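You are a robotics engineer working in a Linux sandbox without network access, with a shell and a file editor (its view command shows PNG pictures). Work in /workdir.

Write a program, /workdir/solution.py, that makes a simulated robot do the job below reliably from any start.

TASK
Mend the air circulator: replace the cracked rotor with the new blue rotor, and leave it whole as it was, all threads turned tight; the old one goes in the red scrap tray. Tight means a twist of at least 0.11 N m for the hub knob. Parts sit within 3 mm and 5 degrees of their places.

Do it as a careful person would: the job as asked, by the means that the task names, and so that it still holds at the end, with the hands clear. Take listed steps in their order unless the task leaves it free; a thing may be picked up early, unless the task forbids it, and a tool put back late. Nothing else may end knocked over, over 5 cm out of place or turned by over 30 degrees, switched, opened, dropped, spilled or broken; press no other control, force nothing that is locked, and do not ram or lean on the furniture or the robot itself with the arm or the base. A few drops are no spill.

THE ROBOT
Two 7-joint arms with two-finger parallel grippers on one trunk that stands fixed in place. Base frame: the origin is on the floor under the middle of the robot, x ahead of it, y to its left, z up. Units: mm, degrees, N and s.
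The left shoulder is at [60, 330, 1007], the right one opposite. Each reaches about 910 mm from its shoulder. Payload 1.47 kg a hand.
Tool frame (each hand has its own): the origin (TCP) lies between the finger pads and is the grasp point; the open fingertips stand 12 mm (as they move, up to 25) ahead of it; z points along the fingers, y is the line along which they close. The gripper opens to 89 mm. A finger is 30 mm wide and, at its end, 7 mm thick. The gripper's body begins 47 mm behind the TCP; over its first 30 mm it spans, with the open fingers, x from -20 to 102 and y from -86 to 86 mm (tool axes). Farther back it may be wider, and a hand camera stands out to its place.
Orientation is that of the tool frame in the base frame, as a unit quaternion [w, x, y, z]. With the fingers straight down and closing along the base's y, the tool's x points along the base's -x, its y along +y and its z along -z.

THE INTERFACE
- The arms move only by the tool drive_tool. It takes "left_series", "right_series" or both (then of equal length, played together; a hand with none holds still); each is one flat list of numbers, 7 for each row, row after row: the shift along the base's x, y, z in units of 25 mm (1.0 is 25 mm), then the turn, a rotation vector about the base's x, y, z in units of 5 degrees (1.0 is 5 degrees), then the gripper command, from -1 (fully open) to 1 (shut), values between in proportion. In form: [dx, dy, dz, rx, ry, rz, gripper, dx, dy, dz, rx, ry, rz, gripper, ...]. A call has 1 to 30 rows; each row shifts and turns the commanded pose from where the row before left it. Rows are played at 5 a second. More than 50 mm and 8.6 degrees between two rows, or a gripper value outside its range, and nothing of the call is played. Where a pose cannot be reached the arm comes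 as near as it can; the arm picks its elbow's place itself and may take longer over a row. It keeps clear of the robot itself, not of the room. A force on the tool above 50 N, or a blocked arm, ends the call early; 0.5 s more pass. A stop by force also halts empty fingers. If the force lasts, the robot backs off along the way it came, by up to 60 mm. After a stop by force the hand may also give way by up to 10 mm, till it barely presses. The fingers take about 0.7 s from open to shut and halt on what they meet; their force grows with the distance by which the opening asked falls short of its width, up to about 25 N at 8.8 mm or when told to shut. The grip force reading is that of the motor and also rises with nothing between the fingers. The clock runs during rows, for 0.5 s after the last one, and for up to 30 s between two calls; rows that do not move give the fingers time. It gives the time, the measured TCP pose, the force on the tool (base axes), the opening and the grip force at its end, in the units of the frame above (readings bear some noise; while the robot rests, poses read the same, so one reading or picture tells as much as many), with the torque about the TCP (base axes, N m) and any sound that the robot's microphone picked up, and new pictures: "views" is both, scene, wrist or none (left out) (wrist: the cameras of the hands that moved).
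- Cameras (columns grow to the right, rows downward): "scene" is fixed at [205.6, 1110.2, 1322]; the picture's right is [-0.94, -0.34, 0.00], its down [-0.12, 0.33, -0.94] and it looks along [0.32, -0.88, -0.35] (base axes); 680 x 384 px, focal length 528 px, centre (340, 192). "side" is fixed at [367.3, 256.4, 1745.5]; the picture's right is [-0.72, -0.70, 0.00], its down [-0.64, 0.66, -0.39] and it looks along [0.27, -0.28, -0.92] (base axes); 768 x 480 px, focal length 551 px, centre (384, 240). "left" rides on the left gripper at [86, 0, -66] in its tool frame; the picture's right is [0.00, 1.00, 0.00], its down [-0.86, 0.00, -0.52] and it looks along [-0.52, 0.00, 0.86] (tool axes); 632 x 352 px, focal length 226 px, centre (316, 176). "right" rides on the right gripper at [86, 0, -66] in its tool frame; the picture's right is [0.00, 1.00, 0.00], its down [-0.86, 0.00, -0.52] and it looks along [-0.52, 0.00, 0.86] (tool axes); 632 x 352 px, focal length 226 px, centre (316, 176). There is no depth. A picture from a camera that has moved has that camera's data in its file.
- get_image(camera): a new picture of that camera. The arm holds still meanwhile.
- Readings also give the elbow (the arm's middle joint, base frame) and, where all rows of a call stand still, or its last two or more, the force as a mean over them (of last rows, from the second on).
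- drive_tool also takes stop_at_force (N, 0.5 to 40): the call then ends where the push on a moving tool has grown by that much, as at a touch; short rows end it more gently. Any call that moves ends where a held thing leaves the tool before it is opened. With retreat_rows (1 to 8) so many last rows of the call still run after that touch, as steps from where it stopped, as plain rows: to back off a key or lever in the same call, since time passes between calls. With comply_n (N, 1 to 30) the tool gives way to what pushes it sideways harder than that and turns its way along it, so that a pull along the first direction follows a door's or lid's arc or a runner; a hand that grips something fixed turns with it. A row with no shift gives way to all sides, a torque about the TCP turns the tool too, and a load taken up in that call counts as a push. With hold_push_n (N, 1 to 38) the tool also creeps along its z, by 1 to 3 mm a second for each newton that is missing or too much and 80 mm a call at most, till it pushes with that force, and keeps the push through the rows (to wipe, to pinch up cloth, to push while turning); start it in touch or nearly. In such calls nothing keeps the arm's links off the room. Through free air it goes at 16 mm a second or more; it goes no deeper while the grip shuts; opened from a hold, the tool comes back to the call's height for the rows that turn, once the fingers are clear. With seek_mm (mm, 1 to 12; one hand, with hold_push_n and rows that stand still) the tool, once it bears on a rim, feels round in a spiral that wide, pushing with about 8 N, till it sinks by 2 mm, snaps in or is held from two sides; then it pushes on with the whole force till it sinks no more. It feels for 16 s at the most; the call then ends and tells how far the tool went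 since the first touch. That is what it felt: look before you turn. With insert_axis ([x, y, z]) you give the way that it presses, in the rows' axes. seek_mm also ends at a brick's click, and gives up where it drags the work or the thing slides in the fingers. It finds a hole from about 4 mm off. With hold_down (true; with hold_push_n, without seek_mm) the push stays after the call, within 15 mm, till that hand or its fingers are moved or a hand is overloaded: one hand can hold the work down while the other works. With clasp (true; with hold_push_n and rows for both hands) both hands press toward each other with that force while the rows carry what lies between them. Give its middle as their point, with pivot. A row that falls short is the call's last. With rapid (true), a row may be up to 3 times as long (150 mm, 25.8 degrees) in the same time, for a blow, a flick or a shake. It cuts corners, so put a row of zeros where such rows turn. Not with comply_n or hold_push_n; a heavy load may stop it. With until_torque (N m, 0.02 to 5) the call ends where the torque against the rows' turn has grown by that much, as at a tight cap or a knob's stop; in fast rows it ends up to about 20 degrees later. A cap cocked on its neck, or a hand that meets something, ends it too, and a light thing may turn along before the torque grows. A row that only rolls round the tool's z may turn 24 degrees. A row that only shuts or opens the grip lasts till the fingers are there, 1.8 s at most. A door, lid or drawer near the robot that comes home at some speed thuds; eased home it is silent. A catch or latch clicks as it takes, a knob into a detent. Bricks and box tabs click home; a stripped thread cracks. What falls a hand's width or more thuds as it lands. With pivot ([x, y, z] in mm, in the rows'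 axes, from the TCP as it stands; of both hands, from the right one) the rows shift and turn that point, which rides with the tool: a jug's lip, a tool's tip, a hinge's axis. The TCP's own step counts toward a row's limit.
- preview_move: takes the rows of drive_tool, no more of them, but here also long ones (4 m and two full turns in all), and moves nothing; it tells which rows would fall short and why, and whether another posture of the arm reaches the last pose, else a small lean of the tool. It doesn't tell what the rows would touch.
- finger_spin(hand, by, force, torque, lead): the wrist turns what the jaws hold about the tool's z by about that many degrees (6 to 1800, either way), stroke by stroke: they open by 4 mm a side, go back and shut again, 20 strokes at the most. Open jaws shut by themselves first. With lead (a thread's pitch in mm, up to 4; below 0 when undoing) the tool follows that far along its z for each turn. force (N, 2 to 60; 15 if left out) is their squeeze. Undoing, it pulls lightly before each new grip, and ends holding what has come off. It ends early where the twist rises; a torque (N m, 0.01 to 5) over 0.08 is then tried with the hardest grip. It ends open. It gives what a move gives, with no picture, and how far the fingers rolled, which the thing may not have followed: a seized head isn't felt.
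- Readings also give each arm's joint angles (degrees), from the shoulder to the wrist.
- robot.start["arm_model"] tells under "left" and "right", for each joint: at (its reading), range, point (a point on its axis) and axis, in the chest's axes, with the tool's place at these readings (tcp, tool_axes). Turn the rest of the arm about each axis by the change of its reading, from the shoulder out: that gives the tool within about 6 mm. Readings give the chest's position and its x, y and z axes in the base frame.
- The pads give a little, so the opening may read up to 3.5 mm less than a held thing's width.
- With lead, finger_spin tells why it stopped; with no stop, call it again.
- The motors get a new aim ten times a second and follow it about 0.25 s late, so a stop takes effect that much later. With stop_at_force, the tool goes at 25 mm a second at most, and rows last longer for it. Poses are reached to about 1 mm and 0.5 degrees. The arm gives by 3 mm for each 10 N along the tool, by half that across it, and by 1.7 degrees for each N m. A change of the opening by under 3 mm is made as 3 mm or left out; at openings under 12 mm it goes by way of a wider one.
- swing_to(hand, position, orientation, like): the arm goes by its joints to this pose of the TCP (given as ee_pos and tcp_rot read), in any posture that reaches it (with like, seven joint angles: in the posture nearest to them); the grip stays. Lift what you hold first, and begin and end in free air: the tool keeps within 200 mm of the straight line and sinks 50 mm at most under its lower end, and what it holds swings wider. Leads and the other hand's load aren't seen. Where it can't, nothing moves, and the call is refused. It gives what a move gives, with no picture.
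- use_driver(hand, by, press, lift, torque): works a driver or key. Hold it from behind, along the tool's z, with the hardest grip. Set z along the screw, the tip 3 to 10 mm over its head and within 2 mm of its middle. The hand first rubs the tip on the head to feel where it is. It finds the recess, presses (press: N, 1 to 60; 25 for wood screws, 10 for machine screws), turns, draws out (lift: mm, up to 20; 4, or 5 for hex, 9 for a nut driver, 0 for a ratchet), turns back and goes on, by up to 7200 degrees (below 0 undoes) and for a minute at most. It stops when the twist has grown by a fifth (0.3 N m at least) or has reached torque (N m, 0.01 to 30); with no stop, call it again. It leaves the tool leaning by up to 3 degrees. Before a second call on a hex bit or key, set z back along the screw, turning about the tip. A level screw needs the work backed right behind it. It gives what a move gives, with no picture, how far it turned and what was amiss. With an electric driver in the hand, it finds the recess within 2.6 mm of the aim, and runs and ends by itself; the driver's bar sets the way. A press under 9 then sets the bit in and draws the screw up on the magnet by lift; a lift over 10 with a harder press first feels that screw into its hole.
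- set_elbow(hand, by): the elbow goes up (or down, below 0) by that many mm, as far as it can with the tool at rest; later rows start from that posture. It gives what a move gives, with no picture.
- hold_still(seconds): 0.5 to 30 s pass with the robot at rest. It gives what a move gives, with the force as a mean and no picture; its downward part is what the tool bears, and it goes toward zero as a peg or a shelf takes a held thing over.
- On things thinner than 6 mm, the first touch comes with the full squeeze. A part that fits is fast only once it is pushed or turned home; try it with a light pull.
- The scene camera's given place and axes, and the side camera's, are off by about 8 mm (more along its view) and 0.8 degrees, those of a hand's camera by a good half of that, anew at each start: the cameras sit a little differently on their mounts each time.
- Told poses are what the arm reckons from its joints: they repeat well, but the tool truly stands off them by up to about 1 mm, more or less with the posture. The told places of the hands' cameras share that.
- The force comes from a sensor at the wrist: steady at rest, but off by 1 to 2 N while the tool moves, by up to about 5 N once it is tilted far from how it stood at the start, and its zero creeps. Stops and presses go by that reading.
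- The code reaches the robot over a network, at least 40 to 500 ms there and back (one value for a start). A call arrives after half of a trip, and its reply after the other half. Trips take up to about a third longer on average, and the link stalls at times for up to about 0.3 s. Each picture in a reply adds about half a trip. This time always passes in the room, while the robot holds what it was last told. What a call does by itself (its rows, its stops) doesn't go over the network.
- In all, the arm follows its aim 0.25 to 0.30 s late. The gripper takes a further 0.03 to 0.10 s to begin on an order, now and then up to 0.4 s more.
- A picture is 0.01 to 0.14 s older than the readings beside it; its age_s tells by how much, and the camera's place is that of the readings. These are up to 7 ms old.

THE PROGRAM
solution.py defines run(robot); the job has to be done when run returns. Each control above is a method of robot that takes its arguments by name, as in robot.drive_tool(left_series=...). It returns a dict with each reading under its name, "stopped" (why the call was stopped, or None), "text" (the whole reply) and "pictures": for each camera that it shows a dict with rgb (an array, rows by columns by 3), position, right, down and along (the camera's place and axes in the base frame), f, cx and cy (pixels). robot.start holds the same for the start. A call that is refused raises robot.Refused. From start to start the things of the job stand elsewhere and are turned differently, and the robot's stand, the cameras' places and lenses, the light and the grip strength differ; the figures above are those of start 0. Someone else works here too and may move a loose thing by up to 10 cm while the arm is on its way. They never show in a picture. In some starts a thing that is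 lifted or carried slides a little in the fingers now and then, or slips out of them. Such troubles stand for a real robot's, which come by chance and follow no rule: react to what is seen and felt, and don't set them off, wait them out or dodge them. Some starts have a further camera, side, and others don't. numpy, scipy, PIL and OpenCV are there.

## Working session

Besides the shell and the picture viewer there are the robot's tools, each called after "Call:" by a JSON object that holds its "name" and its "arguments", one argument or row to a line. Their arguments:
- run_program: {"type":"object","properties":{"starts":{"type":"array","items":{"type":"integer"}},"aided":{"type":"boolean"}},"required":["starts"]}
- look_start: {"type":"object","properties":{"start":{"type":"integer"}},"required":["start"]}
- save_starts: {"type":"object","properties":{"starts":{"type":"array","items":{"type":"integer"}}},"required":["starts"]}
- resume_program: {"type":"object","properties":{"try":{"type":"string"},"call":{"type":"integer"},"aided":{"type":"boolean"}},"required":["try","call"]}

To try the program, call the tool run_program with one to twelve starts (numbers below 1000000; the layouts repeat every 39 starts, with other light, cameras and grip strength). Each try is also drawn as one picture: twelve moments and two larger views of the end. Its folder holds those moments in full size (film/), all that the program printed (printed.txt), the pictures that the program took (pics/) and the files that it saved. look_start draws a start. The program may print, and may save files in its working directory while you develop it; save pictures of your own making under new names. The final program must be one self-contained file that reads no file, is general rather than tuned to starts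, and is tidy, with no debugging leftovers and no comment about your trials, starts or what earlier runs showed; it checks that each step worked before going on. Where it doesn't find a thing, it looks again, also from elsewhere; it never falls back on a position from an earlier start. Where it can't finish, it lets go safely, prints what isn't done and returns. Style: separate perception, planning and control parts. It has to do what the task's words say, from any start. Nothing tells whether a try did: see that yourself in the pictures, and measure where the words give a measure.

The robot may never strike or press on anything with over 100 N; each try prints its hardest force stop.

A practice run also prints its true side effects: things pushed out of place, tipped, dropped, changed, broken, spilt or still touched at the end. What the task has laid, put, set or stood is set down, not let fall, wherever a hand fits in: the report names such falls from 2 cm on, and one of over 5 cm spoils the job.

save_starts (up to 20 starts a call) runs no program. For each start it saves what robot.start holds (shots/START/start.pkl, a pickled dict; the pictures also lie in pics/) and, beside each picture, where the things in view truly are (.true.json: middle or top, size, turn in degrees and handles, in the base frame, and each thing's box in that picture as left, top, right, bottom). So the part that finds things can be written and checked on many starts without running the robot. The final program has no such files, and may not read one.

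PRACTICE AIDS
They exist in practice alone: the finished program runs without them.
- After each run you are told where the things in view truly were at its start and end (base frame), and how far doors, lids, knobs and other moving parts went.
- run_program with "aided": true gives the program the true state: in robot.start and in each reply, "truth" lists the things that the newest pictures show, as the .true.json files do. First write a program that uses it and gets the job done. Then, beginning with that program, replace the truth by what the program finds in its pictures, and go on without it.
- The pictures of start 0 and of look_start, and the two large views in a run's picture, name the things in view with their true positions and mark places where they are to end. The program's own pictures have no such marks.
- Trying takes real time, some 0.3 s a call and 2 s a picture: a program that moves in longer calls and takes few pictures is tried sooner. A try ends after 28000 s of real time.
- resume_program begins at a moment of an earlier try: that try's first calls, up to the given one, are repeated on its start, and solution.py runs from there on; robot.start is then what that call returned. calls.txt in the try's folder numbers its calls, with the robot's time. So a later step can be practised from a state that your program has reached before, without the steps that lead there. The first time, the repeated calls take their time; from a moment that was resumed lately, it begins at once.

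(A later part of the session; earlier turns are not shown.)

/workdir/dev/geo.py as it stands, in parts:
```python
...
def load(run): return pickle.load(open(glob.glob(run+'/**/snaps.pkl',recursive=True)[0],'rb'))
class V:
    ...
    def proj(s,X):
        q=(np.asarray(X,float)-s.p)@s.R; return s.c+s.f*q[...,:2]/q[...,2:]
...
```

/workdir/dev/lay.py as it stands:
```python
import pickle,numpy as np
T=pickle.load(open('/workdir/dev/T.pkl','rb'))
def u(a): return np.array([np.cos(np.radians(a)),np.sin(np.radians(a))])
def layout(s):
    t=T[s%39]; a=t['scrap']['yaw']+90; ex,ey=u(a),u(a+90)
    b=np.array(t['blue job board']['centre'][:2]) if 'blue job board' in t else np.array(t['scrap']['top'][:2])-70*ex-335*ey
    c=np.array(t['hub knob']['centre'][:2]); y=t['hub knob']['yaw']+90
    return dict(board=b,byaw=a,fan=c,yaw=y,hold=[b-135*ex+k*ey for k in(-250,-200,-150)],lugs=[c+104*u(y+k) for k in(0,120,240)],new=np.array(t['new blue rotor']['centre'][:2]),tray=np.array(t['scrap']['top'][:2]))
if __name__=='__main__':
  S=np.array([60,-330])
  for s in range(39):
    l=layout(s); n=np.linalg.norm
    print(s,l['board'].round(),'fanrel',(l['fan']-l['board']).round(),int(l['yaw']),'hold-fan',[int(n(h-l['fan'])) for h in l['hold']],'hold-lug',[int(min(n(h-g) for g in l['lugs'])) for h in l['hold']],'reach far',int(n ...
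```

View /workdir/dev/m1.png

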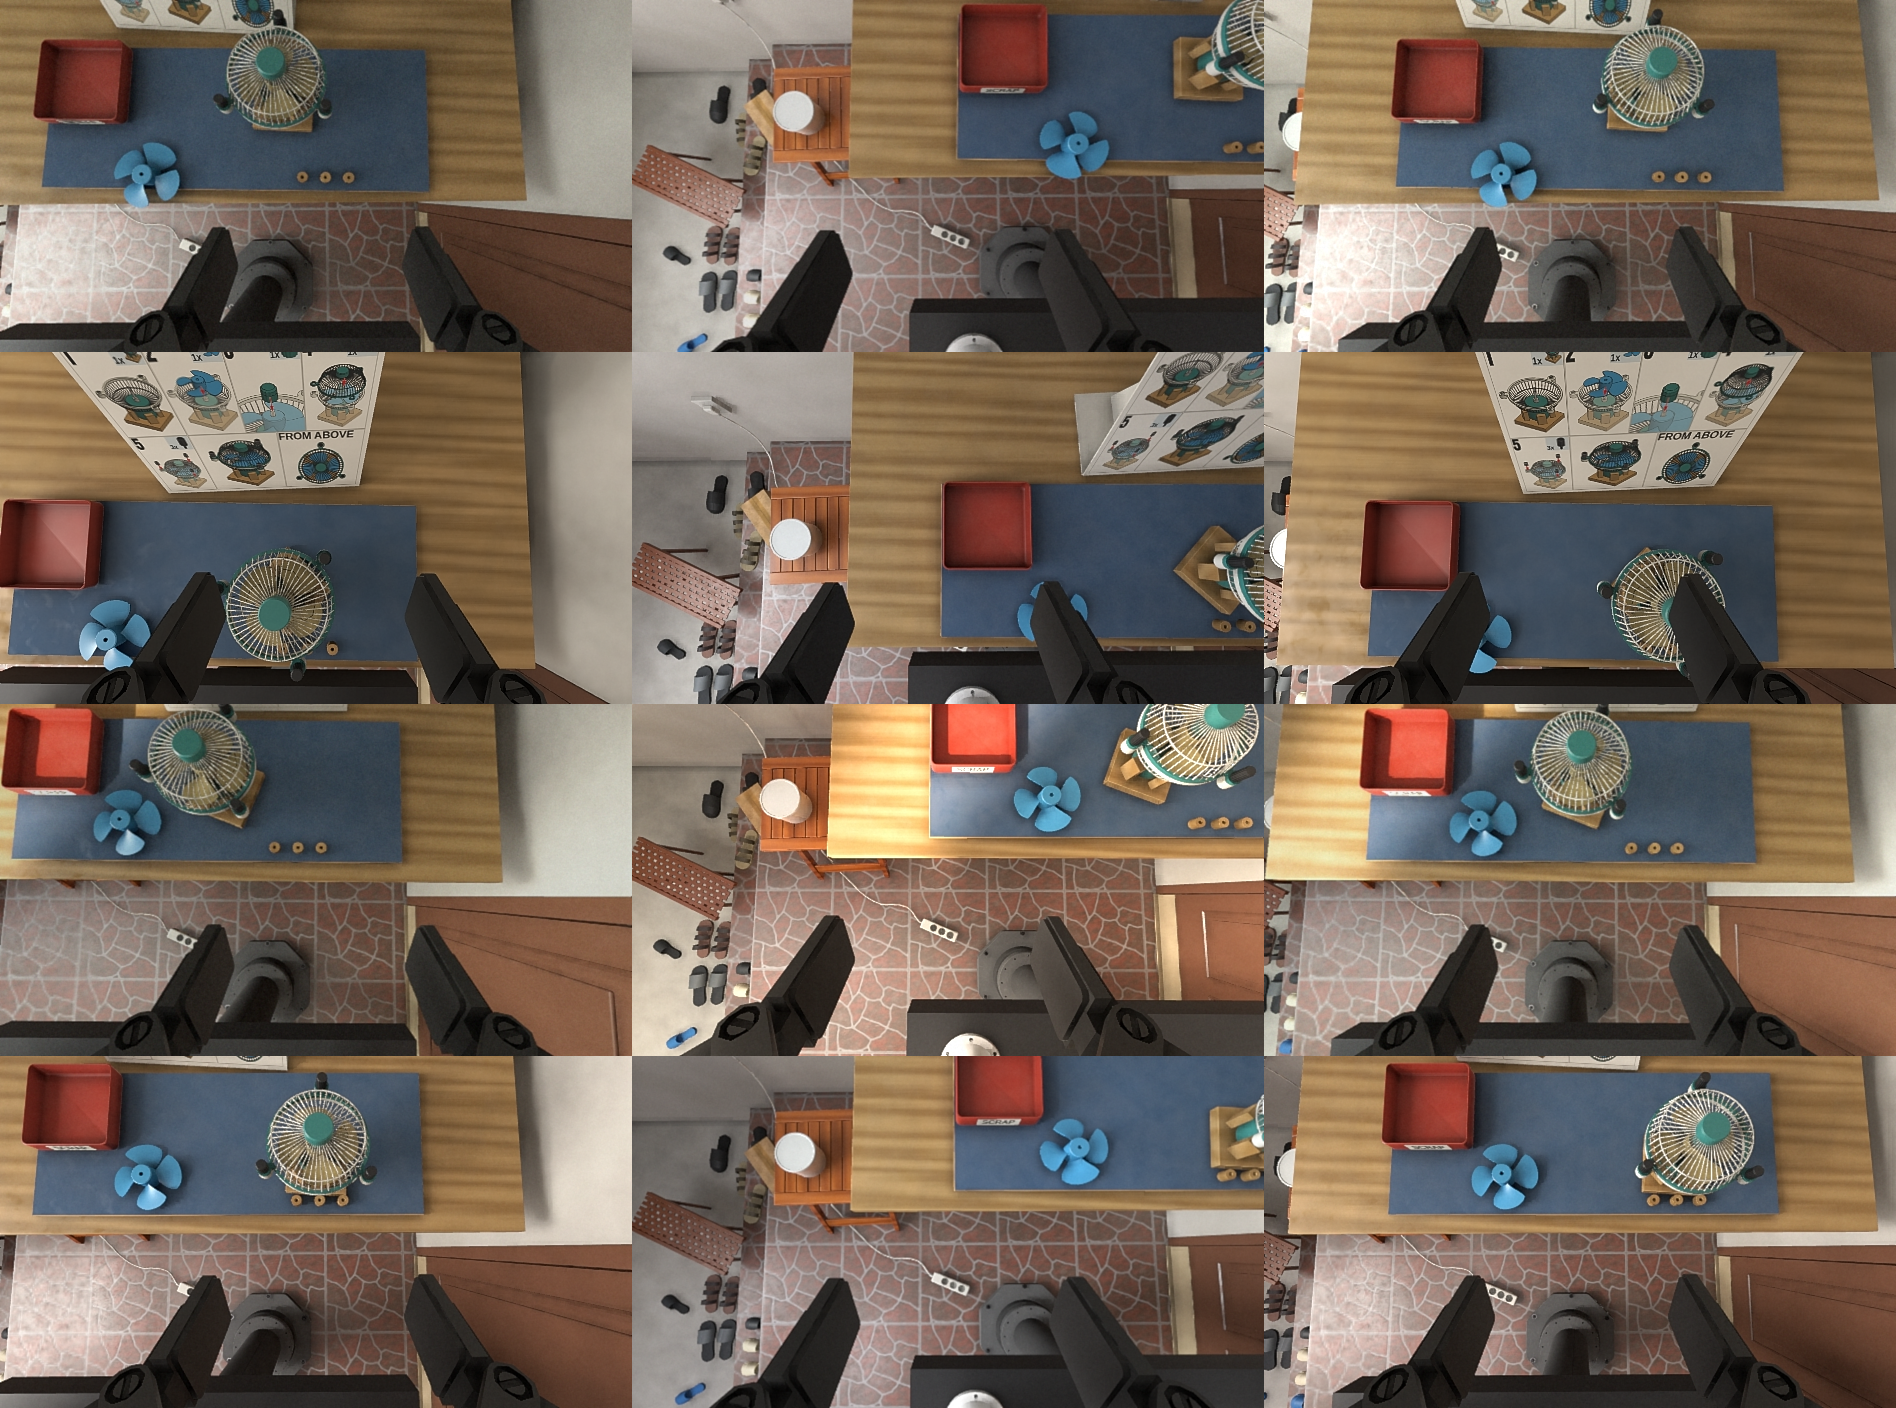

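Call:
{"name": "run_program", "arguments": {
  "starts": [0],
  "aided": true
}}

```text
start 0: the program ran to its end; ended at 25 s after 14 calls; force stops 0; side effects: none; picture: runs/020_start0/film.png
truly, at the start (base frame, mm): circulator motor middle [685.0, -179.0, 807.0], turned -93.0 degrees; new blue rotor middle [508.0, 117.0, 757.0], turned 53.0 degrees; wire guard middle [685.0, -179.0, 878.0], turned -93.0 degrees; hub knob middle [671.0, -178.0, 873.0], turned -93.0 degrees; guard peg middle [774.0, -184.0, 858.0], turned -93.0 degrees; guard peg middle [624.0, -85.0, 858.0], turned -93.0 degrees; guard peg middle [613.0, -265.0, 858.0], turned -93.0 degrees; cracked rotor middle [671.0, -178.0, 847.0], turned -93.0 degrees; scrap top [715.0, 263.0, 746.0], turned -91.0 degrees
truly, at the end (base frame, mm): circulator motor middle [685.0, -179.0, 807.0], turned -93.0 degrees; new blue rotor middle [508.0, 117.0, 757.0], turned 53.0 degrees; wire guard middle [685.0, -179.0, 878.0], turned -93.0 degrees; hub knob middle [671.0, -178.0, 873.0], turned -93.0 degrees; guard peg middle [774.0, -184.0, 858.0], turned -93.0 degrees; guard peg middle [624.0, -85.0, 858.0], turned -93.0 degrees; guard peg middle [613.0, -265.0, 858.0], turned -93.0 degrees; cracked rotor middle [671.0, -178.0, 847.0], turned -93.0 degrees; scrap top [715.0, 263.0, 746.0], turned -91.0 degrees; blue job board middle [638.0, -70.0, 743.0], turned -91.0 degrees; red scrap tray middle [715.0, 263.0, 758.0], turned -91.0 degrees
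l swing_to t 3.3 p [379.4, 379.9, 1129.4] o [35.2, 0.1, 0.2] F [-0.2, 0.6, 0.6] M [-0.06, 0.04, -0.05] w 88.8 0.1 j [-17, -58, 2, 147, 13, 57, -19] 
r swing_to t 7.4 p [429.6, -250.1, 1129.4] o [35.1, -0.1, -0.2] F [0.0, 0.0, -0.2] M [0.01, 0.01, 0.03] w 88.8 0.1 j [16, -45, 0, 141, -12, 50, 22] 
r move t 10.0 p [520.2, -130.1, 980.2] o [-0.1, -0.0, 0.3] F [0.1, 0.0, 0.0] M [0.01, 0.01, 0.0] w 18.9 0.1 j [20, 5, 3, 108, 0, 66, 23] 
l move t 13.8 p [521.0, 199.3, 1100.0] o [-0.1, -59.0, 89.8] F [-3.8, 1.5, -0.9] M [-0.23, -0.28, 0.49] w 88.8 0.0 j [-16, 0, 6, 111, 57, 87, 67] 
l move t 15.7 p [520.6, 99.4, 1019.7] o [0.1, -59.0, 89.8] F [-3.9, 1.1, -0.9] M [-0.2, -0.28, 0.5] w 88.8 0.1 j [-8, 2, 13, 120, 65, 69, 63] 
r move t 19.2 p [520.3, -129.6, 980.3] o [0.0, -0.2, -89.8] F [0.1, 0.3, 0.2] M [-0.03, 0.02, 0.01] w 18.9 0.0 j [23, 5, 0, 108, 0, 66, 113] 
r move t 21.1 p [520.3, -129.7, 980.3] o [0.0, -0.2, -89.7] F [0.2, 0.2, 0.1] M [-0.02, 0.03, 0.0] w 33.6 0.1 j [23, 5, 0, 108, 0, 66, 113] 
r move t 22.9 p [520.3, -129.7, 980.3] o [0.0, -0.2, -89.7] F [0.1, 0.2, 0.1] M [-0.03, 0.03, 0.0] w 59.7 0.1 j [23, 5, 0, 108, 0, 66, 113] 
r move t 24.8 p [520.3, -129.7, 980.3] o [0.0, -0.2, -89.7] F [0.1, 0.3, 0.2] M [-0.04, 0.02, 0.01] w 88.8 0.1 j [23, 5, 0, 108, 0, 66, 113]
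```

```bash
cd /workdir; python - <<'E'
import sys; sys.path.insert(0,'dev')
from geo import *
L=load('runs/020_start0'); out=[]
for d in L:
    v=V(d); gx=np.arange(-160,160,.8); gz=np.arange(300,-50,-.8)
    X=np.stack(np.broadcast_arrays(520+gx[None,:],-130.,980+gz[:,None]),-1)
    uv=v.proj(X).astype(np.float32); im=cv2.remap(np.clip(255*(v.rgb/255)**.6,0,255).astype(np.uint8)[:,:,::-1].copy(),uv[...,0],uv[...,1],cv2.INTER_CUBIC)
    im=cv2.resize(im,None,fx=1.5,fy=1.5)
    for x in range(-150,151,50): cv2.line(im,(int((x+160)/.8*1.5),0),(int((x+160)/.8*1.5),im.shape[0]),(0,255,255),1); cv2.putText(im,str(x),(int((x+160)/.8*1.5),12),0,.5,(0,0,255))
    for z in range(0,300,50): cv2.line(im,(0,int((300-z)/.8*1.5)),(im.shape[1],int((300-z)/.8*1.5)),(0,255,255),1); cv2.putText(im,str(z),(0,int((300-z)/.8*1.5)),0,.5,(0,0,255))
    out.append(im)
out.append(out[0]*0)
cv2.imwrite('dev/m1.png',np.vstack([np.hstack(out[:3]),np.hstack(out[3:6])]))
E
```

```text
(no output)
```

View /workdir/dev/m1.png

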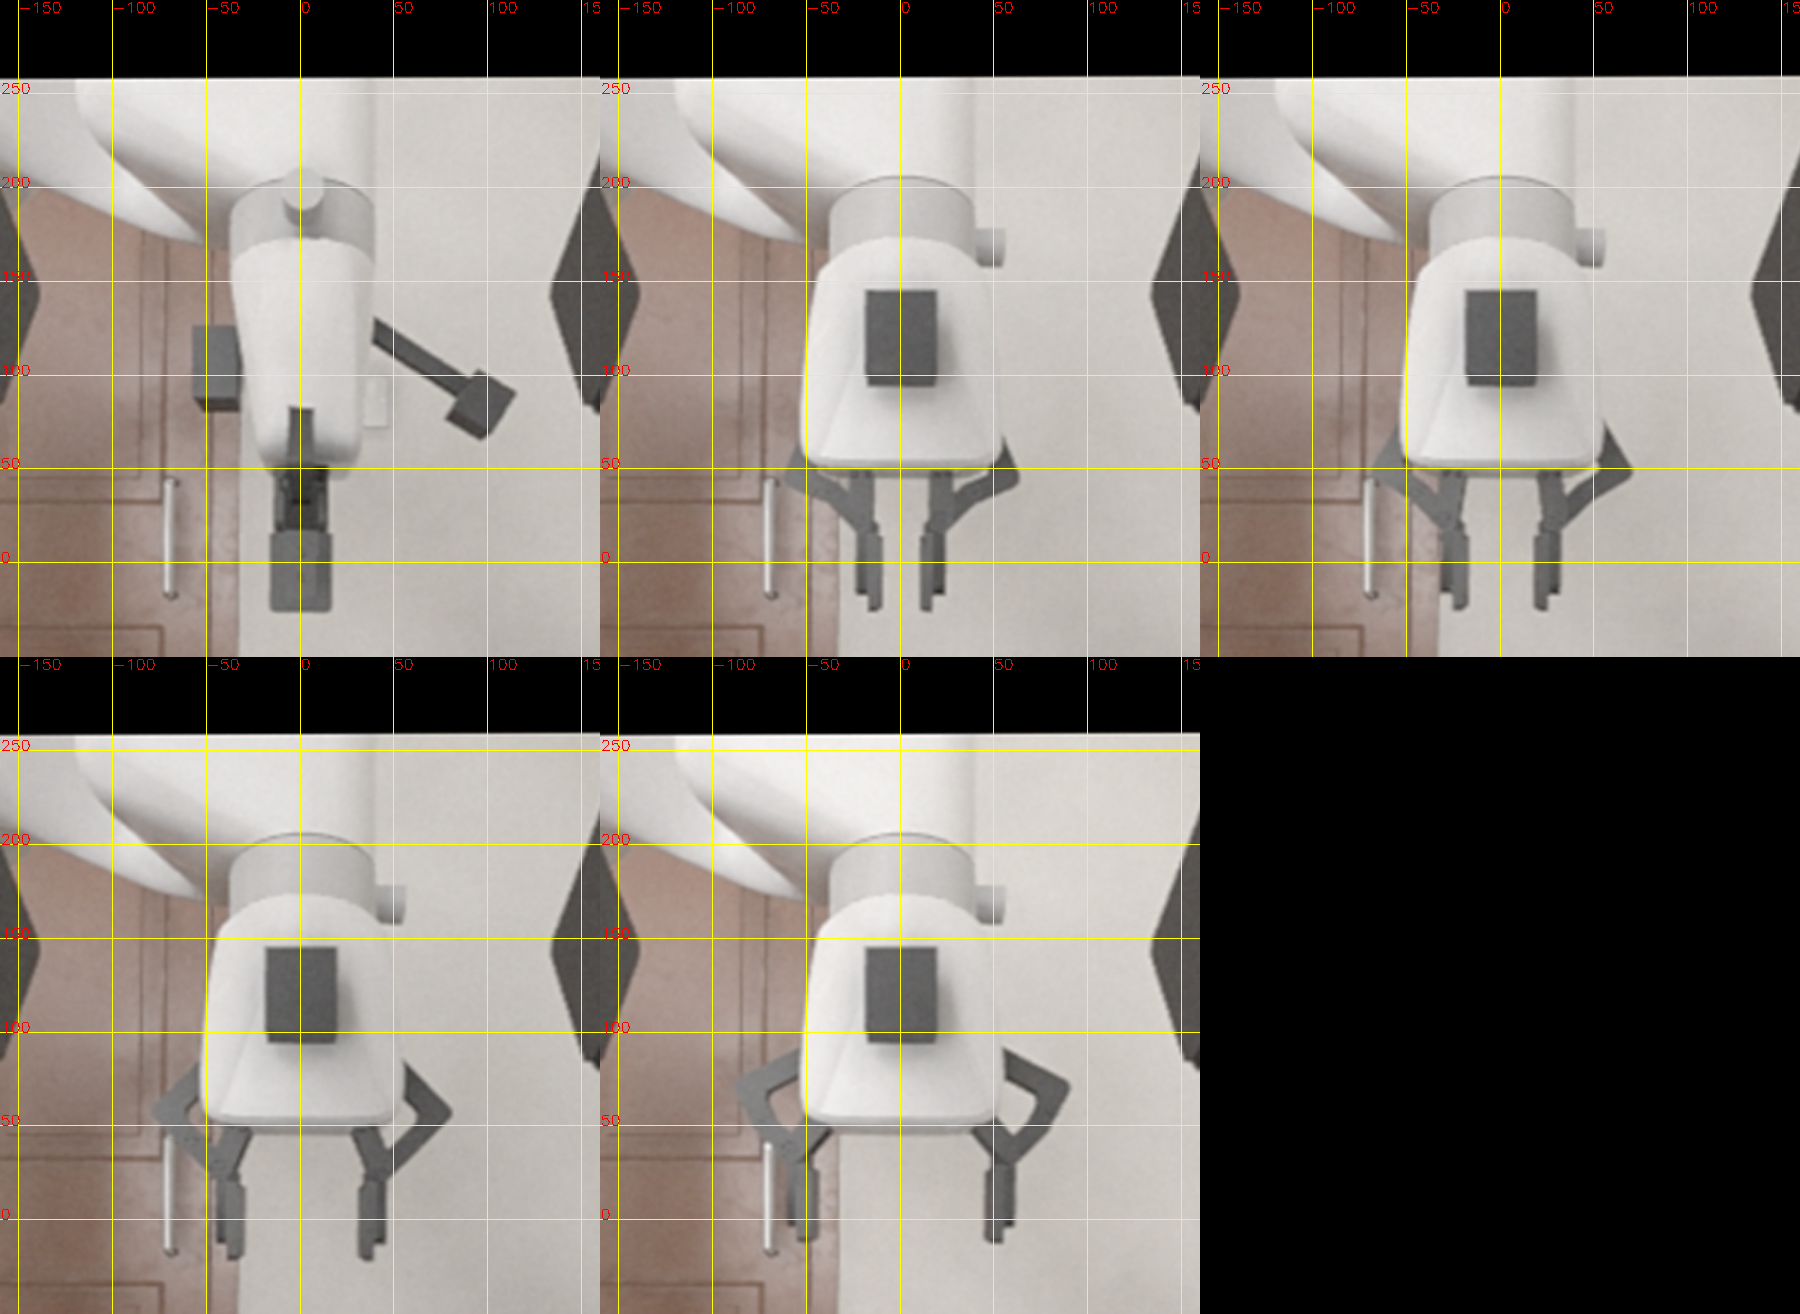

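```bash
mkdir -p /workdir/dev/src; cd /workdir/dev/src; cat > a_base.py <<'E'
"""Mend the air circulator: swap its cracked rotor for the new blue one.

The pegs are parked in the wooden sockets, guard and knob on the job board. The
cracked rotor goes to the scrap tray, and everything is put together again.
All places come from the pictures of the hand cameras.

Parts of this file: dimensions, geometry, perception, planning, control, the job.
Units are mm, degrees, N and s; places are in the robot's base frame.
"""
import itertools
from collections import namedtuple

import cv2
import numpy as np
from scipy import ndimage
from scipy.optimize import least_squares
from scipy.spatial.transform import Rotation

# ======================================================================================
# Dimensions of the parts. Heights on the circulator count from the top of the board.
# ======================================================================================

BOARD_HALF = (165.0, 430.0)
BOARD_THICKNESS = 12.0
TRAY_HALF, TRAY_FLOOR, TRAY_HEIGHT = 90.0, 4.0, 32.0
SOCKET_RADIUS, SOCKET_HEIGHT = 11.0, 15.0
PEG_RADIUS, PEG_HEAD, PEG_SHANK = 9.5, 19.0, 14.5
KNOB_RADIUS, KNOB_HEIGHT, KNOB_PITCH = 14.0, 22.0, 1.5
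HUB_RADIUS, HUB_HEIGHT, BORE_RADIUS, ROTOR_RADIUS = 21.0, 30.0, 4.3, 71.0
RIM_RADIUS, RIM_HEIGHT = 88.5, 6.0
LUG_CIRCLE, LUG_RADIUS = 103.7, 13.0
BOSS_RADIUS, BOSS_FOOT, GUARD_HEIGHT = 23.0, 42.0, 57.0
ROTOR_SEAT, GUARD_SEAT, PEG_SEAT, KNOB_SEAT, SHAFT_TOP = 90.0, 108.0, 114.0, 120.0, 131.0


class Trouble(Exception):
    """A step did not work out; it may be tried again."""


class Slipped(Trouble):
    """The held thing has left the fingers."""


# ======================================================================================
# Geometry
# ======================================================================================

UP = np.array([0.0, 0.0, 1.0])


def vec(*numbers):
    return np.array(numbers, float)


def norm(v):
    return np.linalg.norm(v, axis=-1)


def bearing(angle):
    """The level unit vector at this angle from the base's x."""
    return vec(np.cos(np.radians(angle)), np.sin(np.radians(angle)), 0.0)


def angle_of(v):
    return float(np.degrees(np.arctan2(v[1], v[0])))


def wrap(angle, about=0.0, period=360.0):
    return about + (angle - about + period / 2) % period - period / 2


def turned(angle):
    return Rotation.from_euler("z", angle, degrees=True).as_matrix()


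def ring(centre, radius, count):
    a = np.arange(count) * 2 * np.pi / count
    return centre + radius * np.stack([np.cos(a), np.sin(a), 0 * a], axis=1)


class Pose(namedtuple("Pose", "p heading pitch")):
    """A tool pose with a level closing line. The camera stands out toward `heading`,
    and the fingers lean that way by `pitch`."""

    @property
    def axes(self):
        ahead, pitch = bearing(self.heading), np.radians(self.pitch)
        x = np.cos(pitch) * ahead + np.sin(pitch) * UP
        z = np.sin(pitch) * ahead - np.cos(pitch) * UP
        return np.stack([x, np.cross(z, x), z], axis=1)

    def shifted(self, by):
        return self._replace(p=self.p + by)

    def raised(self, by):
        return self.shifted(by * UP)

    def at_height(self, z):
        return self.raised(z - self.p[2])

    def toward(self, other, share):
        return Pose(*(a + (b - a) * share for a, b in zip(self, other)))


class Place(namedtuple("Place", "p yaw")):
    """Where an upright thing stands: the middle of its foot, and its turn."""

    def point(self, local):
        return self.p + np.asarray(local, float) @ turned(self.yaw).T

    def local(self, point):
        return (np.asarray(point, float) - self.p) @ turned(self.yaw)

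    def pose(self, local):
        return Pose(self.point(local.p), local.heading + self.yaw, local.pitch)

    def local_pose(self, pose):
        return Pose(self.local(pose.p), pose.heading - self.yaw, pose.pitch)


LUGS = [LUG_CIRCLE * bearing(120 * k) for k in range(3)]


def fingertip(opening):
    """How far the fingertips stand ahead of the TCP."""
    return float(np.sqrt(55.0 ** 2 - (opening / 2 - 9.0) ** 2) - 30.0)
E
cat > c_plan.py <<'E'


# ======================================================================================
# Planning: reach
# ======================================================================================

SHOULDERS = {"left": vec(60, 330, 1007), "right": vec(60, -330, 1007)}
UPPER_ARM, FOREARM, FOREARM_BEND, WRIST_BACK, WRIST_ASIDE = 297.7, 351.2, 12.7, 247.0, 76.0
Posture = namedtuple("Posture", "stretch bend roll")


def posture(side, pose):
    """With the elbow up: the span from shoulder to wrist, and the wrist's bend and roll."""
    x, y, z = pose.axes.T
    to_hub = pose.p - WRIST_BACK * z - SHOULDERS[side]
    forearm = to_hub / norm(to_hub)
    for _ in range(5):
        aside = forearm - (forearm @ z) * z
        aside /= norm(aside) + 1e-9
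        span = to_hub - WRIST_ASIDE * aside
        stretch = norm(span)
        along = span / stretch
        over = UP - along[2] * along
        cosine = (FOREARM ** 2 + stretch ** 2 - UPPER_ARM ** 2) / (2 * FOREARM * stretch)
        dip = np.arccos(np.clip(cosine, -1, 1)) + np.radians(FOREARM_BEND)
        forearm = np.cos(dip) * along - np.sin(dip) * over / (norm(over) + 1e-9)
    bend = np.degrees(np.arccos(np.clip(forearm @ z, -1, 1)))
    if aside[:2] @ to_hub[:2] < 0 and bend < 90:
        bend = -bend
    return Posture(stretch, bend, angle_of([aside @ x, -aside @ y]))


def strain(side, pose):
    """0 for an easy pose, growing toward the arm's limits, infinite beyond them."""
    stretch, bend, roll = posture(side, pose)
    shares = vec((stretch - 590) / 54, (300 - stretch) / 110, (45 - bend) / 30,
                 (bend - 115) / 35, (abs(roll) - 125) / 45)
    return np.inf if shares.max() > 1 else float((np.maximum(shares, 0) ** 2).sum())


def unwound(side, pose):
    """The same pose, with its heading counted the way the wrist can turn to it."""
    outward = angle_of(pose.p - WRIST_BACK * pose.axes[:, 2] - SHOULDERS[side])
    return pose._replace(heading=wrap(pose.heading, outward - posture(side, pose).roll))


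# ======================================================================================
# Planning: room for the hand
# ======================================================================================

def hand_boxes(opening):
    """The hand as boxes in tool axes: low corners, high corners, and the gap each wants."""
    half, tip = opening / 2, fingertip(opening)
    boxes = [(-23, -52, -80, 31, 52, -47, 7), (-37, -52, -300, 37, 52, -80, 8),
             (-56, -19, -122, -30, 19, -77, 7), (72, -22, -100, 112, 22, -60, 8),
             (37, -10, -130, 80, 10, -85, 8)]
    for wide, outer, back, front, gap in ((15, half + 7, tip - 8, tip, 1.5),
                                          (15, half + 14, tip - 42, tip - 8, 1.5),
                                          (13, half + 22, -47, tip - 42, 4),
                                          (13, half + 36, -47, tip - 51, 4),
                                          (8, 53 + 0.84 * half, -80, tip - 62, 5)):
        boxes.append((-wide, half, back, wide, outer, front, gap))
        boxes.append((-wide, -outer, back, wide, -half, front, gap))
    boxes = np.array(boxes, float)
    return boxes[:, :3], boxes[:, 3:6], boxes[:, 6]


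def shell(centre, profile, spacing=5.0):
    """Points on a round thing, from the (radius, height) pairs of its outline."""
    return np.vstack([ring(centre + z * UP, r, max(6, int(2 * np.pi * r / spacing)))
                      for r, z in profile])


def box_shell(half, heights, spacing=8.0):
    edge = np.arange(-half, half, spacing)
    side = np.array([(x, -half, z) for x in edge for z in heights])
    return np.vstack([side @ turned(90 * k).T for k in range(4)])


def lug_shells(heights):
    return [shell(lug, [(LUG_RADIUS, z) for z in heights] + [(6, heights[-1])], 3.0)
            for lug in LUGS]


ORIGIN = np.zeros(3)
SHELLS = {
    "motor": np.vstack([box_shell(62, [14]), shell(ORIGIN, [(8, SHAFT_TOP)]),
                        shell(ORIGIN, [(52, 35), (52, 60), (68, 70), (84, 78), (85, 90)], 8.0),
                        shell(ORIGIN, [(RIM_RADIUS, 101), (RIM_RADIUS, GUARD_SEAT)])]
                       + lug_shells([95, GUARD_SEAT])),
    "guard": np.vstack([shell(ORIGIN, [(RIM_RADIUS, RIM_HEIGHT), (84, 14), (83, 22), (82, 29),
                                       (70, 33), (55, 37), (40, 41), (BOSS_RADIUS, GUARD_HEIGHT),
                                       (10, GUARD_HEIGHT)])] + lug_shells([RIM_HEIGHT])),
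    "rotor": shell(ORIGIN, [(ROTOR_RADIUS, 4), (ROTOR_RADIUS, 18), (55, 18), (38, 18),
                            (HUB_RADIUS, HUB_HEIGHT), (8, HUB_HEIGHT)], 7.0),
    "knob": shell(ORIGIN, [(KNOB_RADIUS, 10), (KNOB_RADIUS, KNOB_HEIGHT), (5, KNOB_HEIGHT)]),
    "peg": shell(ORIGIN, [(PEG_RADIUS, 8), (PEG_RADIUS, PEG_HEAD)], 4.0),
    "socket": shell(ORIGIN, [(SOCKET_RADIUS, 7), (SOCKET_RADIUS, SOCKET_HEIGHT)], 3.0),
    "tray": box_shell(TRAY_HALF, [16, TRAY_HEIGHT]),
}
CORNERS = np.array(list(itertools.product((False, True), repeat=3)))


class Room:
    """What the hand has to keep clear of: things, the board, and the leaflet behind it."""

    def __init__(self, board, things):
        self.board = board
        self.points = np.vstack([place.point(SHELLS[kind]) for kind, place in things])
        self.top = self.points[:, 2].max()

    def gap(self, pose, opening):
        """The least gap round the hand beyond what it wants; below 0 it does not fit."""
        low, high, wanted = hand_boxes(opening)
        axes = pose.axes
        corners = pose.p + np.where(CORNERS, high[:, None], low[:, None]) @ axes.T
        x, _, z = np.moveaxis(self.board.local(corners), -1, 0)
        leaflet = (BOARD_HALF[0] + 25 - x) * 0.9 + z * 0.42
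        gap = (np.minimum(z, leaflet).min(axis=1) - wanted).min()
        local = (self.points - pose.p) @ axes
        local = local[((local > low.min(0) - 30) & (local < high.max(0) + 30)).all(axis=1)]
        if len(local):
            outside = np.maximum(np.maximum(low[:, None] - local, local - high[:, None]), 0)
            gap = min(gap, (norm(outside).min(axis=1) - wanted).min())
        return min(gap, 25.0)

    def gap_round(self, foot, radius, height=np.inf):
        """The least gap round an upright cylinder."""
        offset = self.points - foot
        aside = np.maximum(norm(offset[:, :2]) - radius, 0)
        over = np.maximum(np.maximum(-offset[:, 2], offset[:, 2] - height), 0)
        return np.hypot(aside, over).min()


# ======================================================================================
# Planning: the pegs
# ======================================================================================

PEG_OPENING = 31.0
PEG_PITCHES = (0, -10, 10, -17, 15, 20, -24, -30, -36)
Way = namedtuple("Way", "cost poses")


def peg_grip(seat, heading, pitch):
    """The pose that holds by its head a peg that stands on `seat`."""
    pose = Pose(seat, heading, pitch)
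    tips = (4.5 + 0.1 * abs(pitch)) * UP + 7 * np.sin(np.radians(pitch)) * bearing(heading)
    return pose.shifted(tips - fingertip(2 * PEG_RADIUS) * pose.axes[:, 2])


def peg_way(side, room, seat, pitch, headings):
    """The best way out with a peg from its seat: grip, just free, aside, and on high."""
    best = Way(np.inf, None)
    for heading in headings:
        grip = unwound(side, peg_grip(seat, heading, pitch))
        effort = strain(side, grip)
        if effort >= best.cost:
            continue
        free = grip.raised(PEG_SHANK + 6)
        fit = min(room.gap(grip, PEG_OPENING), room.gap(free, PEG_OPENING))
        if fit < 0:
            continue
        for back, rise in ((0, 40), (25, 45), (45, 35), (65, 25)):
            aside = free.shifted(rise * UP - back * np.sign(pitch or -1) * bearing(heading))
            high = aside.at_height(max(room.top + 18 + grip.p[2] - seat[2] + PEG_SHANK, aside.p[2]))
            poses = [grip, free, aside, high]
            cost = max(effort, strain(side, aside), strain(side, high)) + back / 100
            if cost >= best.cost:
                continue
            path = [free.toward(aside, s) for s in (0.5, 1)]
            path += [aside.toward(high, s) for s in np.linspace(0, 1, 7)[1:-1]]
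            gap = min(min(room.gap(pose, PEG_OPENING),
                          room.gap_round(seat + pose.p - grip.p - PEG_SHANK * UP, PEG_RADIUS,
                                         PEG_SHANK + PEG_HEAD) - 5) for pose in path)
            cost += max(0, 1 - gap / 8) ** 2 + max(0, 1 - fit / 2) ** 2
            if gap >= 0 and cost < best.cost:
                best = Way(cost, poses)
    return best
E
cat > ../tp.py <<'E'
import sys,time; sys.path.insert(0,'/workdir/dev')
exec(open('/workdir/dev/src/a_base.py').read()+open('/workdir/dev/src/c_plan.py').read())
from lay import layout
print(posture('right',Pose(vec(520,-130,980),-90,0)),posture('right',Pose(vec(430,-250,1130),0,35)),posture('left',Pose(vec(520,100,1020),90,-59)))
for s in eval(sys.argv[1]):
    l=layout(s); z=742.; board=Place(vec(*l['board'],z),l['byaw']); fan=Place(vec(*l['fan'],z),l['yaw'])
    seats=[fan.point(g+PEG_SEAT*UP) for g in LUGS]+[vec(*h,z+15) for h in l['hold']]
    t0=time.time(); out=[]
    for i,seat in enumerate(seats):
        things=[('motor',fan),('guard',Place(fan.p+GUARD_SEAT*UP,fan.yaw))]+[('socket',Place(vec(*h,z),0)) for h in l['hold']]+[('peg',Place(q,0)) for j,q in enumerate(seats) if j!=i]+[('rotor',Place(vec(*l['new'],z),0))]
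        room=Room(board,things)
        hs=[fan.yaw+120*i+a+b for a in(0,180) for b in(0,-6,6)] if i<3 else np.arange(0,360,12)
        out.append([peg_way(sys.argv[2],room,seat,p,hs).cost for p in sorted(PEG_PITCHES)])
    print(s,' | '.join(''.join('.' if np.isinf(c) else str(min(9,int(c*4))) for c in r) for r in out),round(time.time()-t0,1))
E
cd /workdir; python dev/tp.py 'range(0,39,2)' right > /tmp/a & python dev/tp.py 'range(1,39,2)' right > /tmp/b; wait; head -1 /tmp/a; cat /tmp/a /tmp/b | grep '|' | sort -n
```

```text
Posture(stretch=np.float64(479.09621992912975), bend=np.float64(66.37895578780108), roll=113.4985656759521) Posture(stretch=np.float64(335.83089157160504), bend=np.float64(50.86533354383964), roll=21.074023040751513) Posture(stretch=np.float64(428.8359123996746), bend=np.float64(69.80470706578635), roll=-63.132892749419646)
0 ....5.310 | 000000000 | 000000000 | 000000000 | 000000000 | 000000000 3.0
1 ....00000 | 010000000 | 000000000 | 00000.... | 123...... | 2........ 3.6
2 ....3.100 | 000000000 | 000000000 | 000000000 | 00000...0 | 114...... 3.1
3 ......000 | 000000000 | 000000000 | 000000000 | 00000.... | 133...... 3.3
4 ....00000 | 111000000 | 000000000 | 000000000 | 00000..00 | 113...... 2.5
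5 ....17000 | 110000000 | 211000000 | 000000000 | 000000000 | 114...... 3.2
6 .41000001 | 000000000 | 000000000 | 000003100 | 000012100 | 11458.... 1.8
7 000000000 | 000000000 | ....13447 | 3........ | ......... | 34....... 2.0
8 ........7 | .......85 | 321100000 | 000000000 | 000000000 | 00000.000 2.3
9 ....00000 | 000000000 | 111000000 | 000000000 | 0000..... | ......... 3.2
10 ......000 | 000000000 | 000000000 | 000001000 | 00125.... | 00001.... 2.0
11 ....00000 | 000000000 | 111000000 | 000000000 | 000000000 | 000...... 2.9
12 .31000000 | .21000000 | ...700012 | 000001000 | 00000.... | 12....... 1.7
13 ....80000 | 000000000 | 000000000 | 122...... | 34....... | 124...... 3.8
14 ....00000 | 000000000 | 000000000 | 000001000 | 000001000 | 01122.... 2.4
15 ....29000 | 000000000 | 000000000 | ......... | ......... | 34....... 4.0
16 ......000 | 000000000 | 000000000 | 000001000 | 000000000 | 000111110 1.7
17 ....02000 | ....17000 | ..4300001 | 000000000 | 000000000 | 0012..... 3.2
18 310000001 | 100000000 | 000000000 | 000003111 | 01249.... | ......... 2.4
19 ....01000 | 000000000 | 010000000 | 000000000 | 000000000 | 000...... 3.0
20 .31000002 | 000000000 | 000000000 | 012443.95 | 1346..... | 0012..... 3.1
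21 .......61 | 000000000 | 000000000 | 000000000 | 000000000 | 000000000 2.1
22 .......72 | 000000000 | 000000000 | 000000000 | 000000000 | 000000000 2.3
23 000000000 | 000000000 | ...600124 | 000003100 | 000014... | 24....... 1.9
24 ...200000 | ...200000 | ...600012 | 000000000 | 00002.... | 6........ 2.0
25 ....00000 | 000000000 | 000000000 | 000001000 | 0000....3 | 3........ 2.2
26 ....00000 | 000000000 | 432100001 | 000000000 | 0000..... | ......... 1.9
27 ....10000 | 000000000 | 000000000 | 000000000 | 0000..... | ......... 2.0
28 ...300000 | 100000000 | ..3200012 | 000000000 | 0000..... | ......... 2.0
29 ....28100 | 221000000 | 211000000 | 000000000 | 0001....1 | 124...... 2.5
30 ....17000 | 110000000 | 211000000 | 000000000 | 00000.100 | 00114.... 1.9
31 ....9.830 | 000000000 | 000000000 | 000000000 | 000000000 | 00001.... 2.2
32 ....4.200 | 000000000 | 000000000 | 000000000 | 000000000 | 0011..... 2.2
33 ....9.831 | 111101000 | 000000000 | 000000000 | 000000000 | 000101..1 1.6
34 ....20001 | 000000000 | 000000000 | 00001.5.4 | 0135..... | ......... 2.5
35 ....4.310 | 000000000 | 000000000 | 000000000 | 000000000 | 000000000 1.4
36 ....10000 | 000000000 | 000000000 | 7........ | 37....... | 111...... 2.4
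37 .....0000 | 000000000 | 000000000 | 000001000 | 000001000 | 00123.... 1.8
38 ......720 | 000000000 | 000000000 | 000000000 | 000000000 | 000000000 1.9
```

```bash
cd /workdir; cat > dev/ov.py <<'E'
import sys; sys.path.insert(0,'dev')
from geo import *
exec(open('dev/src/a_base.py').read())
L=load('runs/004_start0'); cal=np.load('dev/cal0r.npy'); fan=Place(vec(670.9,-178.3,742),-3.3)
out=[]
for d in L:
    if d['name'] not in('side1','side2','hlow','h0'): continue
    v=V(d,cal); S=6; c=v.proj(fan.p+60*UP if d['name']!='hlow' else fan.p+vec(-60,0,0)); x0,y0=int(c[0])-(140 if d['name']!='h0' else 130),max(0,min(352-150,int(c[1])-75)); x0=min(x0,632-280)
    im=cv2.resize(d['rgb'][y0:y0+150,x0:x0+280,::-1],None,fx=S/1.7,fy=S/1.7,interpolation=cv2.INTER_CUBIC)
    im=cv2.resize(d['rgb'][y0:y0+150,x0:x0+280,::-1],None,fx=3.5,fy=3.5,interpolation=cv2.INTER_CUBIC)
    def dots(P,col):
        for q in v.proj(fan.point(P)): cv2.circle(im,(int((q[0]-x0+.5)*3.5),int((q[1]-y0+.5)*3.5)),1,col,-1)
    for z in(0,12): dots(np.array([(a,b,z) for t in np.arange(-60,61,10) for a,b in((t,60),(t,-60),(60,t),(-60,t))]),(0,0,255))
    for g in LUGS:
        for z in(96,108,114): dots(ring(g+z*UP,13,12),(0,255,255))
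        dots(ring(g+133*UP,9.5,12),(255,0,255))
    dots(ring(82*UP,82,50),(255,255,0)); dots(ring(137*UP,81,50),(255,255,0)); dots(ring(102*UP,88.5,50),(0,0,255))
    out.append(im)
cv2.imwrite('dev/m1.png',np.vstack([np.hstack(out[:2]),np.hstack(out[2:])]))
E
python dev/ov.py
```

```text
(no output)
```

View /workdir/dev/m1.png

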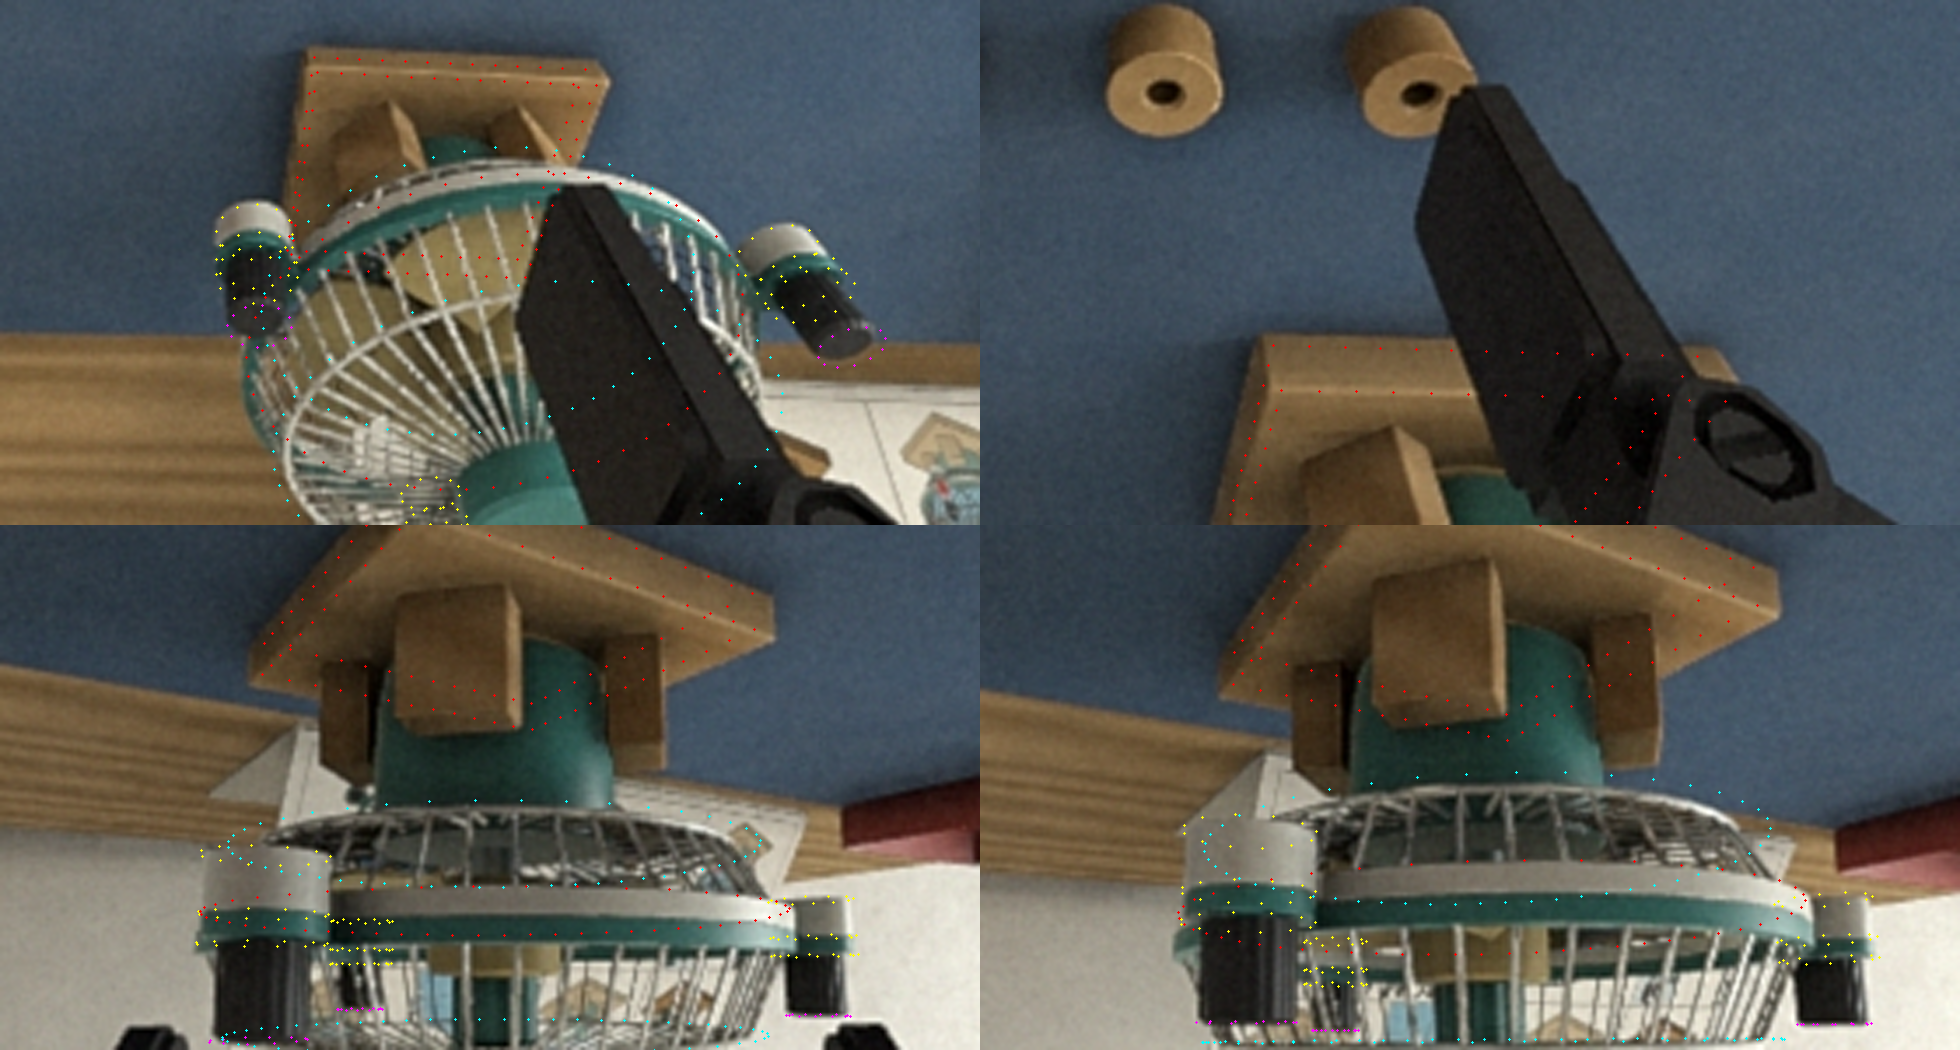

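```bash
cd /workdir; python - <<'E'
import re
p='dev/src/a_base.py'; s=open(p).read(); s=s.replace('LUG_CIRCLE, LUG_RADIUS = 103.7, 13.0','LUG_CIRCLE, LUG_RADIUS = 103.7, 12.0'); open(p,'w').write(s)
p='dev/src/c_plan.py'; s=open(p).read()
s=s.replace('box_shell(62, [14])','box_shell(62, [12], 4.0)').replace('[(52, 35), (52, 60), (68, 70), (84, 78), (85, 90)]','[(52, 25), (52, 45), (40, 60), (58, 76), (75, 81), (80, 91)]').replace('lug_shells([95, GUARD_SEAT])','lug_shells([96, GUARD_SEAT])')
s=s.replace('(84, 14), (83, 22), (82, 29)','(84, 14), (82, 22), (80, 29)').replace('-30, -36)','-30, -36, -42)')
s=s.replace('(72, -22, -100, 112, 22, -60, 8),','(75, -22, -100, 103, 22, -62, 8),\n             (75, -22, -100, 112, 22, -76, 8),')
open(p,'w').write(s)
p='dev/tp.py'; s=open(p).read(); s=s.replace('if j!=i]','if j!=i and j>=3]'); open(p,'w').write(s)
E
python dev/tp.py 'range(0,39,2)' right > /tmp/a & python dev/tp.py 'range(1,39,2)' right > /tmp/b; wait;  cat /tmp/a /tmp/b | grep '|' | sort -n; python dev/tp.py '[6,7,18,20,23]' left
```

```text
0 ....55.300 | 0000000000 | 0000000000 | 0000000000 | 0000000000 | 0000000000 2.4
1 ....300000 | 0010000000 | 0000000000 | 000000.... | 1123...... | 124....... 2.5
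2 ....33.100 | 0000000000 | 0000000000 | 0000000000 | 000000...0 | 1113...... 3.4
3 .......000 | 0000000000 | 0000000000 | 0000000000 | 0000002... | 1133...... 2.3
4 ....300000 | 1111000000 | 0000000000 | 0000000000 | 000000..00 | 1112...... 3.1
5 ....317000 | 2110000000 | 1211000000 | 0000000000 | 0000000000 | 11111..... 3.5
6 ..31000001 | 0000000000 | 0000000000 | 0000003100 | 0000012100 | 311456.... 2.9
7 0000000000 | 0000000000 | ....213444 | 23........ | .......... | 134....... 1.8
8 ....9....6 | ....9...73 | 3321100000 | 0000000000 | 0000000000 | 0000000000 2.8
9 ....300000 | 0000000000 | 1111000000 | 0000000000 | 000000.... | 2......... 2.1
10 .......000 | 0000000000 | 0000000000 | 0000001000 | 000123.... | 000001.... 3.0
11 ....300000 | 0000000000 | 0111000000 | 0000000000 | 0000000000 | 000000.... 1.9
12 ..31000000 | ..21000000 | ....200012 | 0000001000 | 0000002.00 | 2123...... 3.2
13 ....680000 | 0000000000 | 0000000000 | 1122...... | 234....... | 1124...... 2.3
14 ....300000 | 0000000000 | 0000000000 | 0000001000 | 0000001000 | 0011225.31 3.2
15 ....529000 | 0000000000 | 0000000000 | 37........ | 3......... | 113....... 2.5
16 ....6..000 | 0000000000 | 0000000000 | 0000001000 | 0000000000 | 0000111110 2.0
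17 ....202000 | ....217000 | ...4200001 | 0000000000 | 0000000000 | 00011..... 2.1
18 .310000001 | 1000000000 | 0000000000 | 0000003111 | 001248.... | .......... 3.3
19 ....301000 | 0000000000 | 0010000000 | 0000000000 | 0000000000 | 000001...1 2.0
20 ..31000001 | 0000000000 | 0000000000 | 0011443972 | 11346..... | 00012..... 3.3
21 ....8...61 | 0000000000 | 0000000000 | 0000000000 | 0000000000 | 0000000000 1.8
22 ....9...61 | 0000000000 | 0000000000 | 0000000000 | 0000000000 | 0000000000 2.8
23 0000000000 | 0000000000 | ....200124 | 0000003100 | 0000014.10 | 5247...... 2.0
24 ....200000 | ....200000 | ....200012 | 0000000000 | 000002.... | 23........ 3.6
25 ....300000 | 0000000000 | 0000000000 | 0000001000 | 0000003.10 | 13........ 2.2
26 ....200000 | 0000000000 | 3432100001 | 0000000000 | 000002.... | 2......... 3.3
27 ....310000 | 0000000000 | 0000000000 | 0000000000 | 000000...4 | 3......... 2.1
28 ....200000 | 2100000000 | ...3200012 | 0000000000 | 000000.... | 26........ 2.7
29 ....328100 | 3221000000 | 1211000000 | 0000000000 | 0000002.20 | 01247..... 2.4
30 ....317000 | 2110000000 | 1211000000 | 0000000000 | 0000000000 | 000111..21 2.4
31 ....89.730 | 0000000000 | 0000000000 | 0000000000 | 0000000000 | 000001.... 2.0
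32 ....44.200 | 0000000000 | 0000000000 | 0000000000 | 0000000000 | 000111..5. 2.1
33 ....69.831 | 1111101000 | 0000000000 | 0000000000 | 0000000000 | 0000100.11 2.2
34 ....620001 | 0000000000 | 0000000000 | 00000003.0 | 00133..... | 25........ 2.3
35 ....44.310 | 0000000000 | 0000000000 | 0000000000 | 0000000000 | 0000000000 1.6
36 ....310000 | 0000000000 | 0000000000 | 25........ | 223....... | 1111...... 2.2
37 ......0000 | 0000000000 | 0000000000 | 0000001000 | 0000001000 | 000122.... 1.7
38 .......720 | 0000000000 | 0000000000 | 0000000000 | 0000000000 | 0000000000 1.5
Posture(stretch=np.float64(479.09621992912975), bend=np.float64(66.37895578780108), roll=113.4985656759521) Posture(stretch=np.float64(335.83089157160504), bend=np.float64(50.86533354383964), roll=21.074023040751513) Posture(stretch=np.float64(428.8359123996746), bend=np.float64(69.80470706578635), roll=-63.132892749419646)
6 0000000000 | 0000000000 | ....58.620 | 0000014000 | 0000001000 | 000000.... 2.4
7 ....429000 | 0000000000 | 0000000000 | 0000002... | 1111...... | 11115..... 2.3
18 0000000000 | 0000000000 | ....329000 | 0000001000 | 000000.... | 1111...... 2.3
20 ....9...73 | ...4300001 | ....9...73 | 0000014300 | 000000.... | 00000..... 2.1
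23 ....68.310 | 0000000000 | 0000000000 | 0000014100 | 0000013..1 | 1111...... 1.8
```

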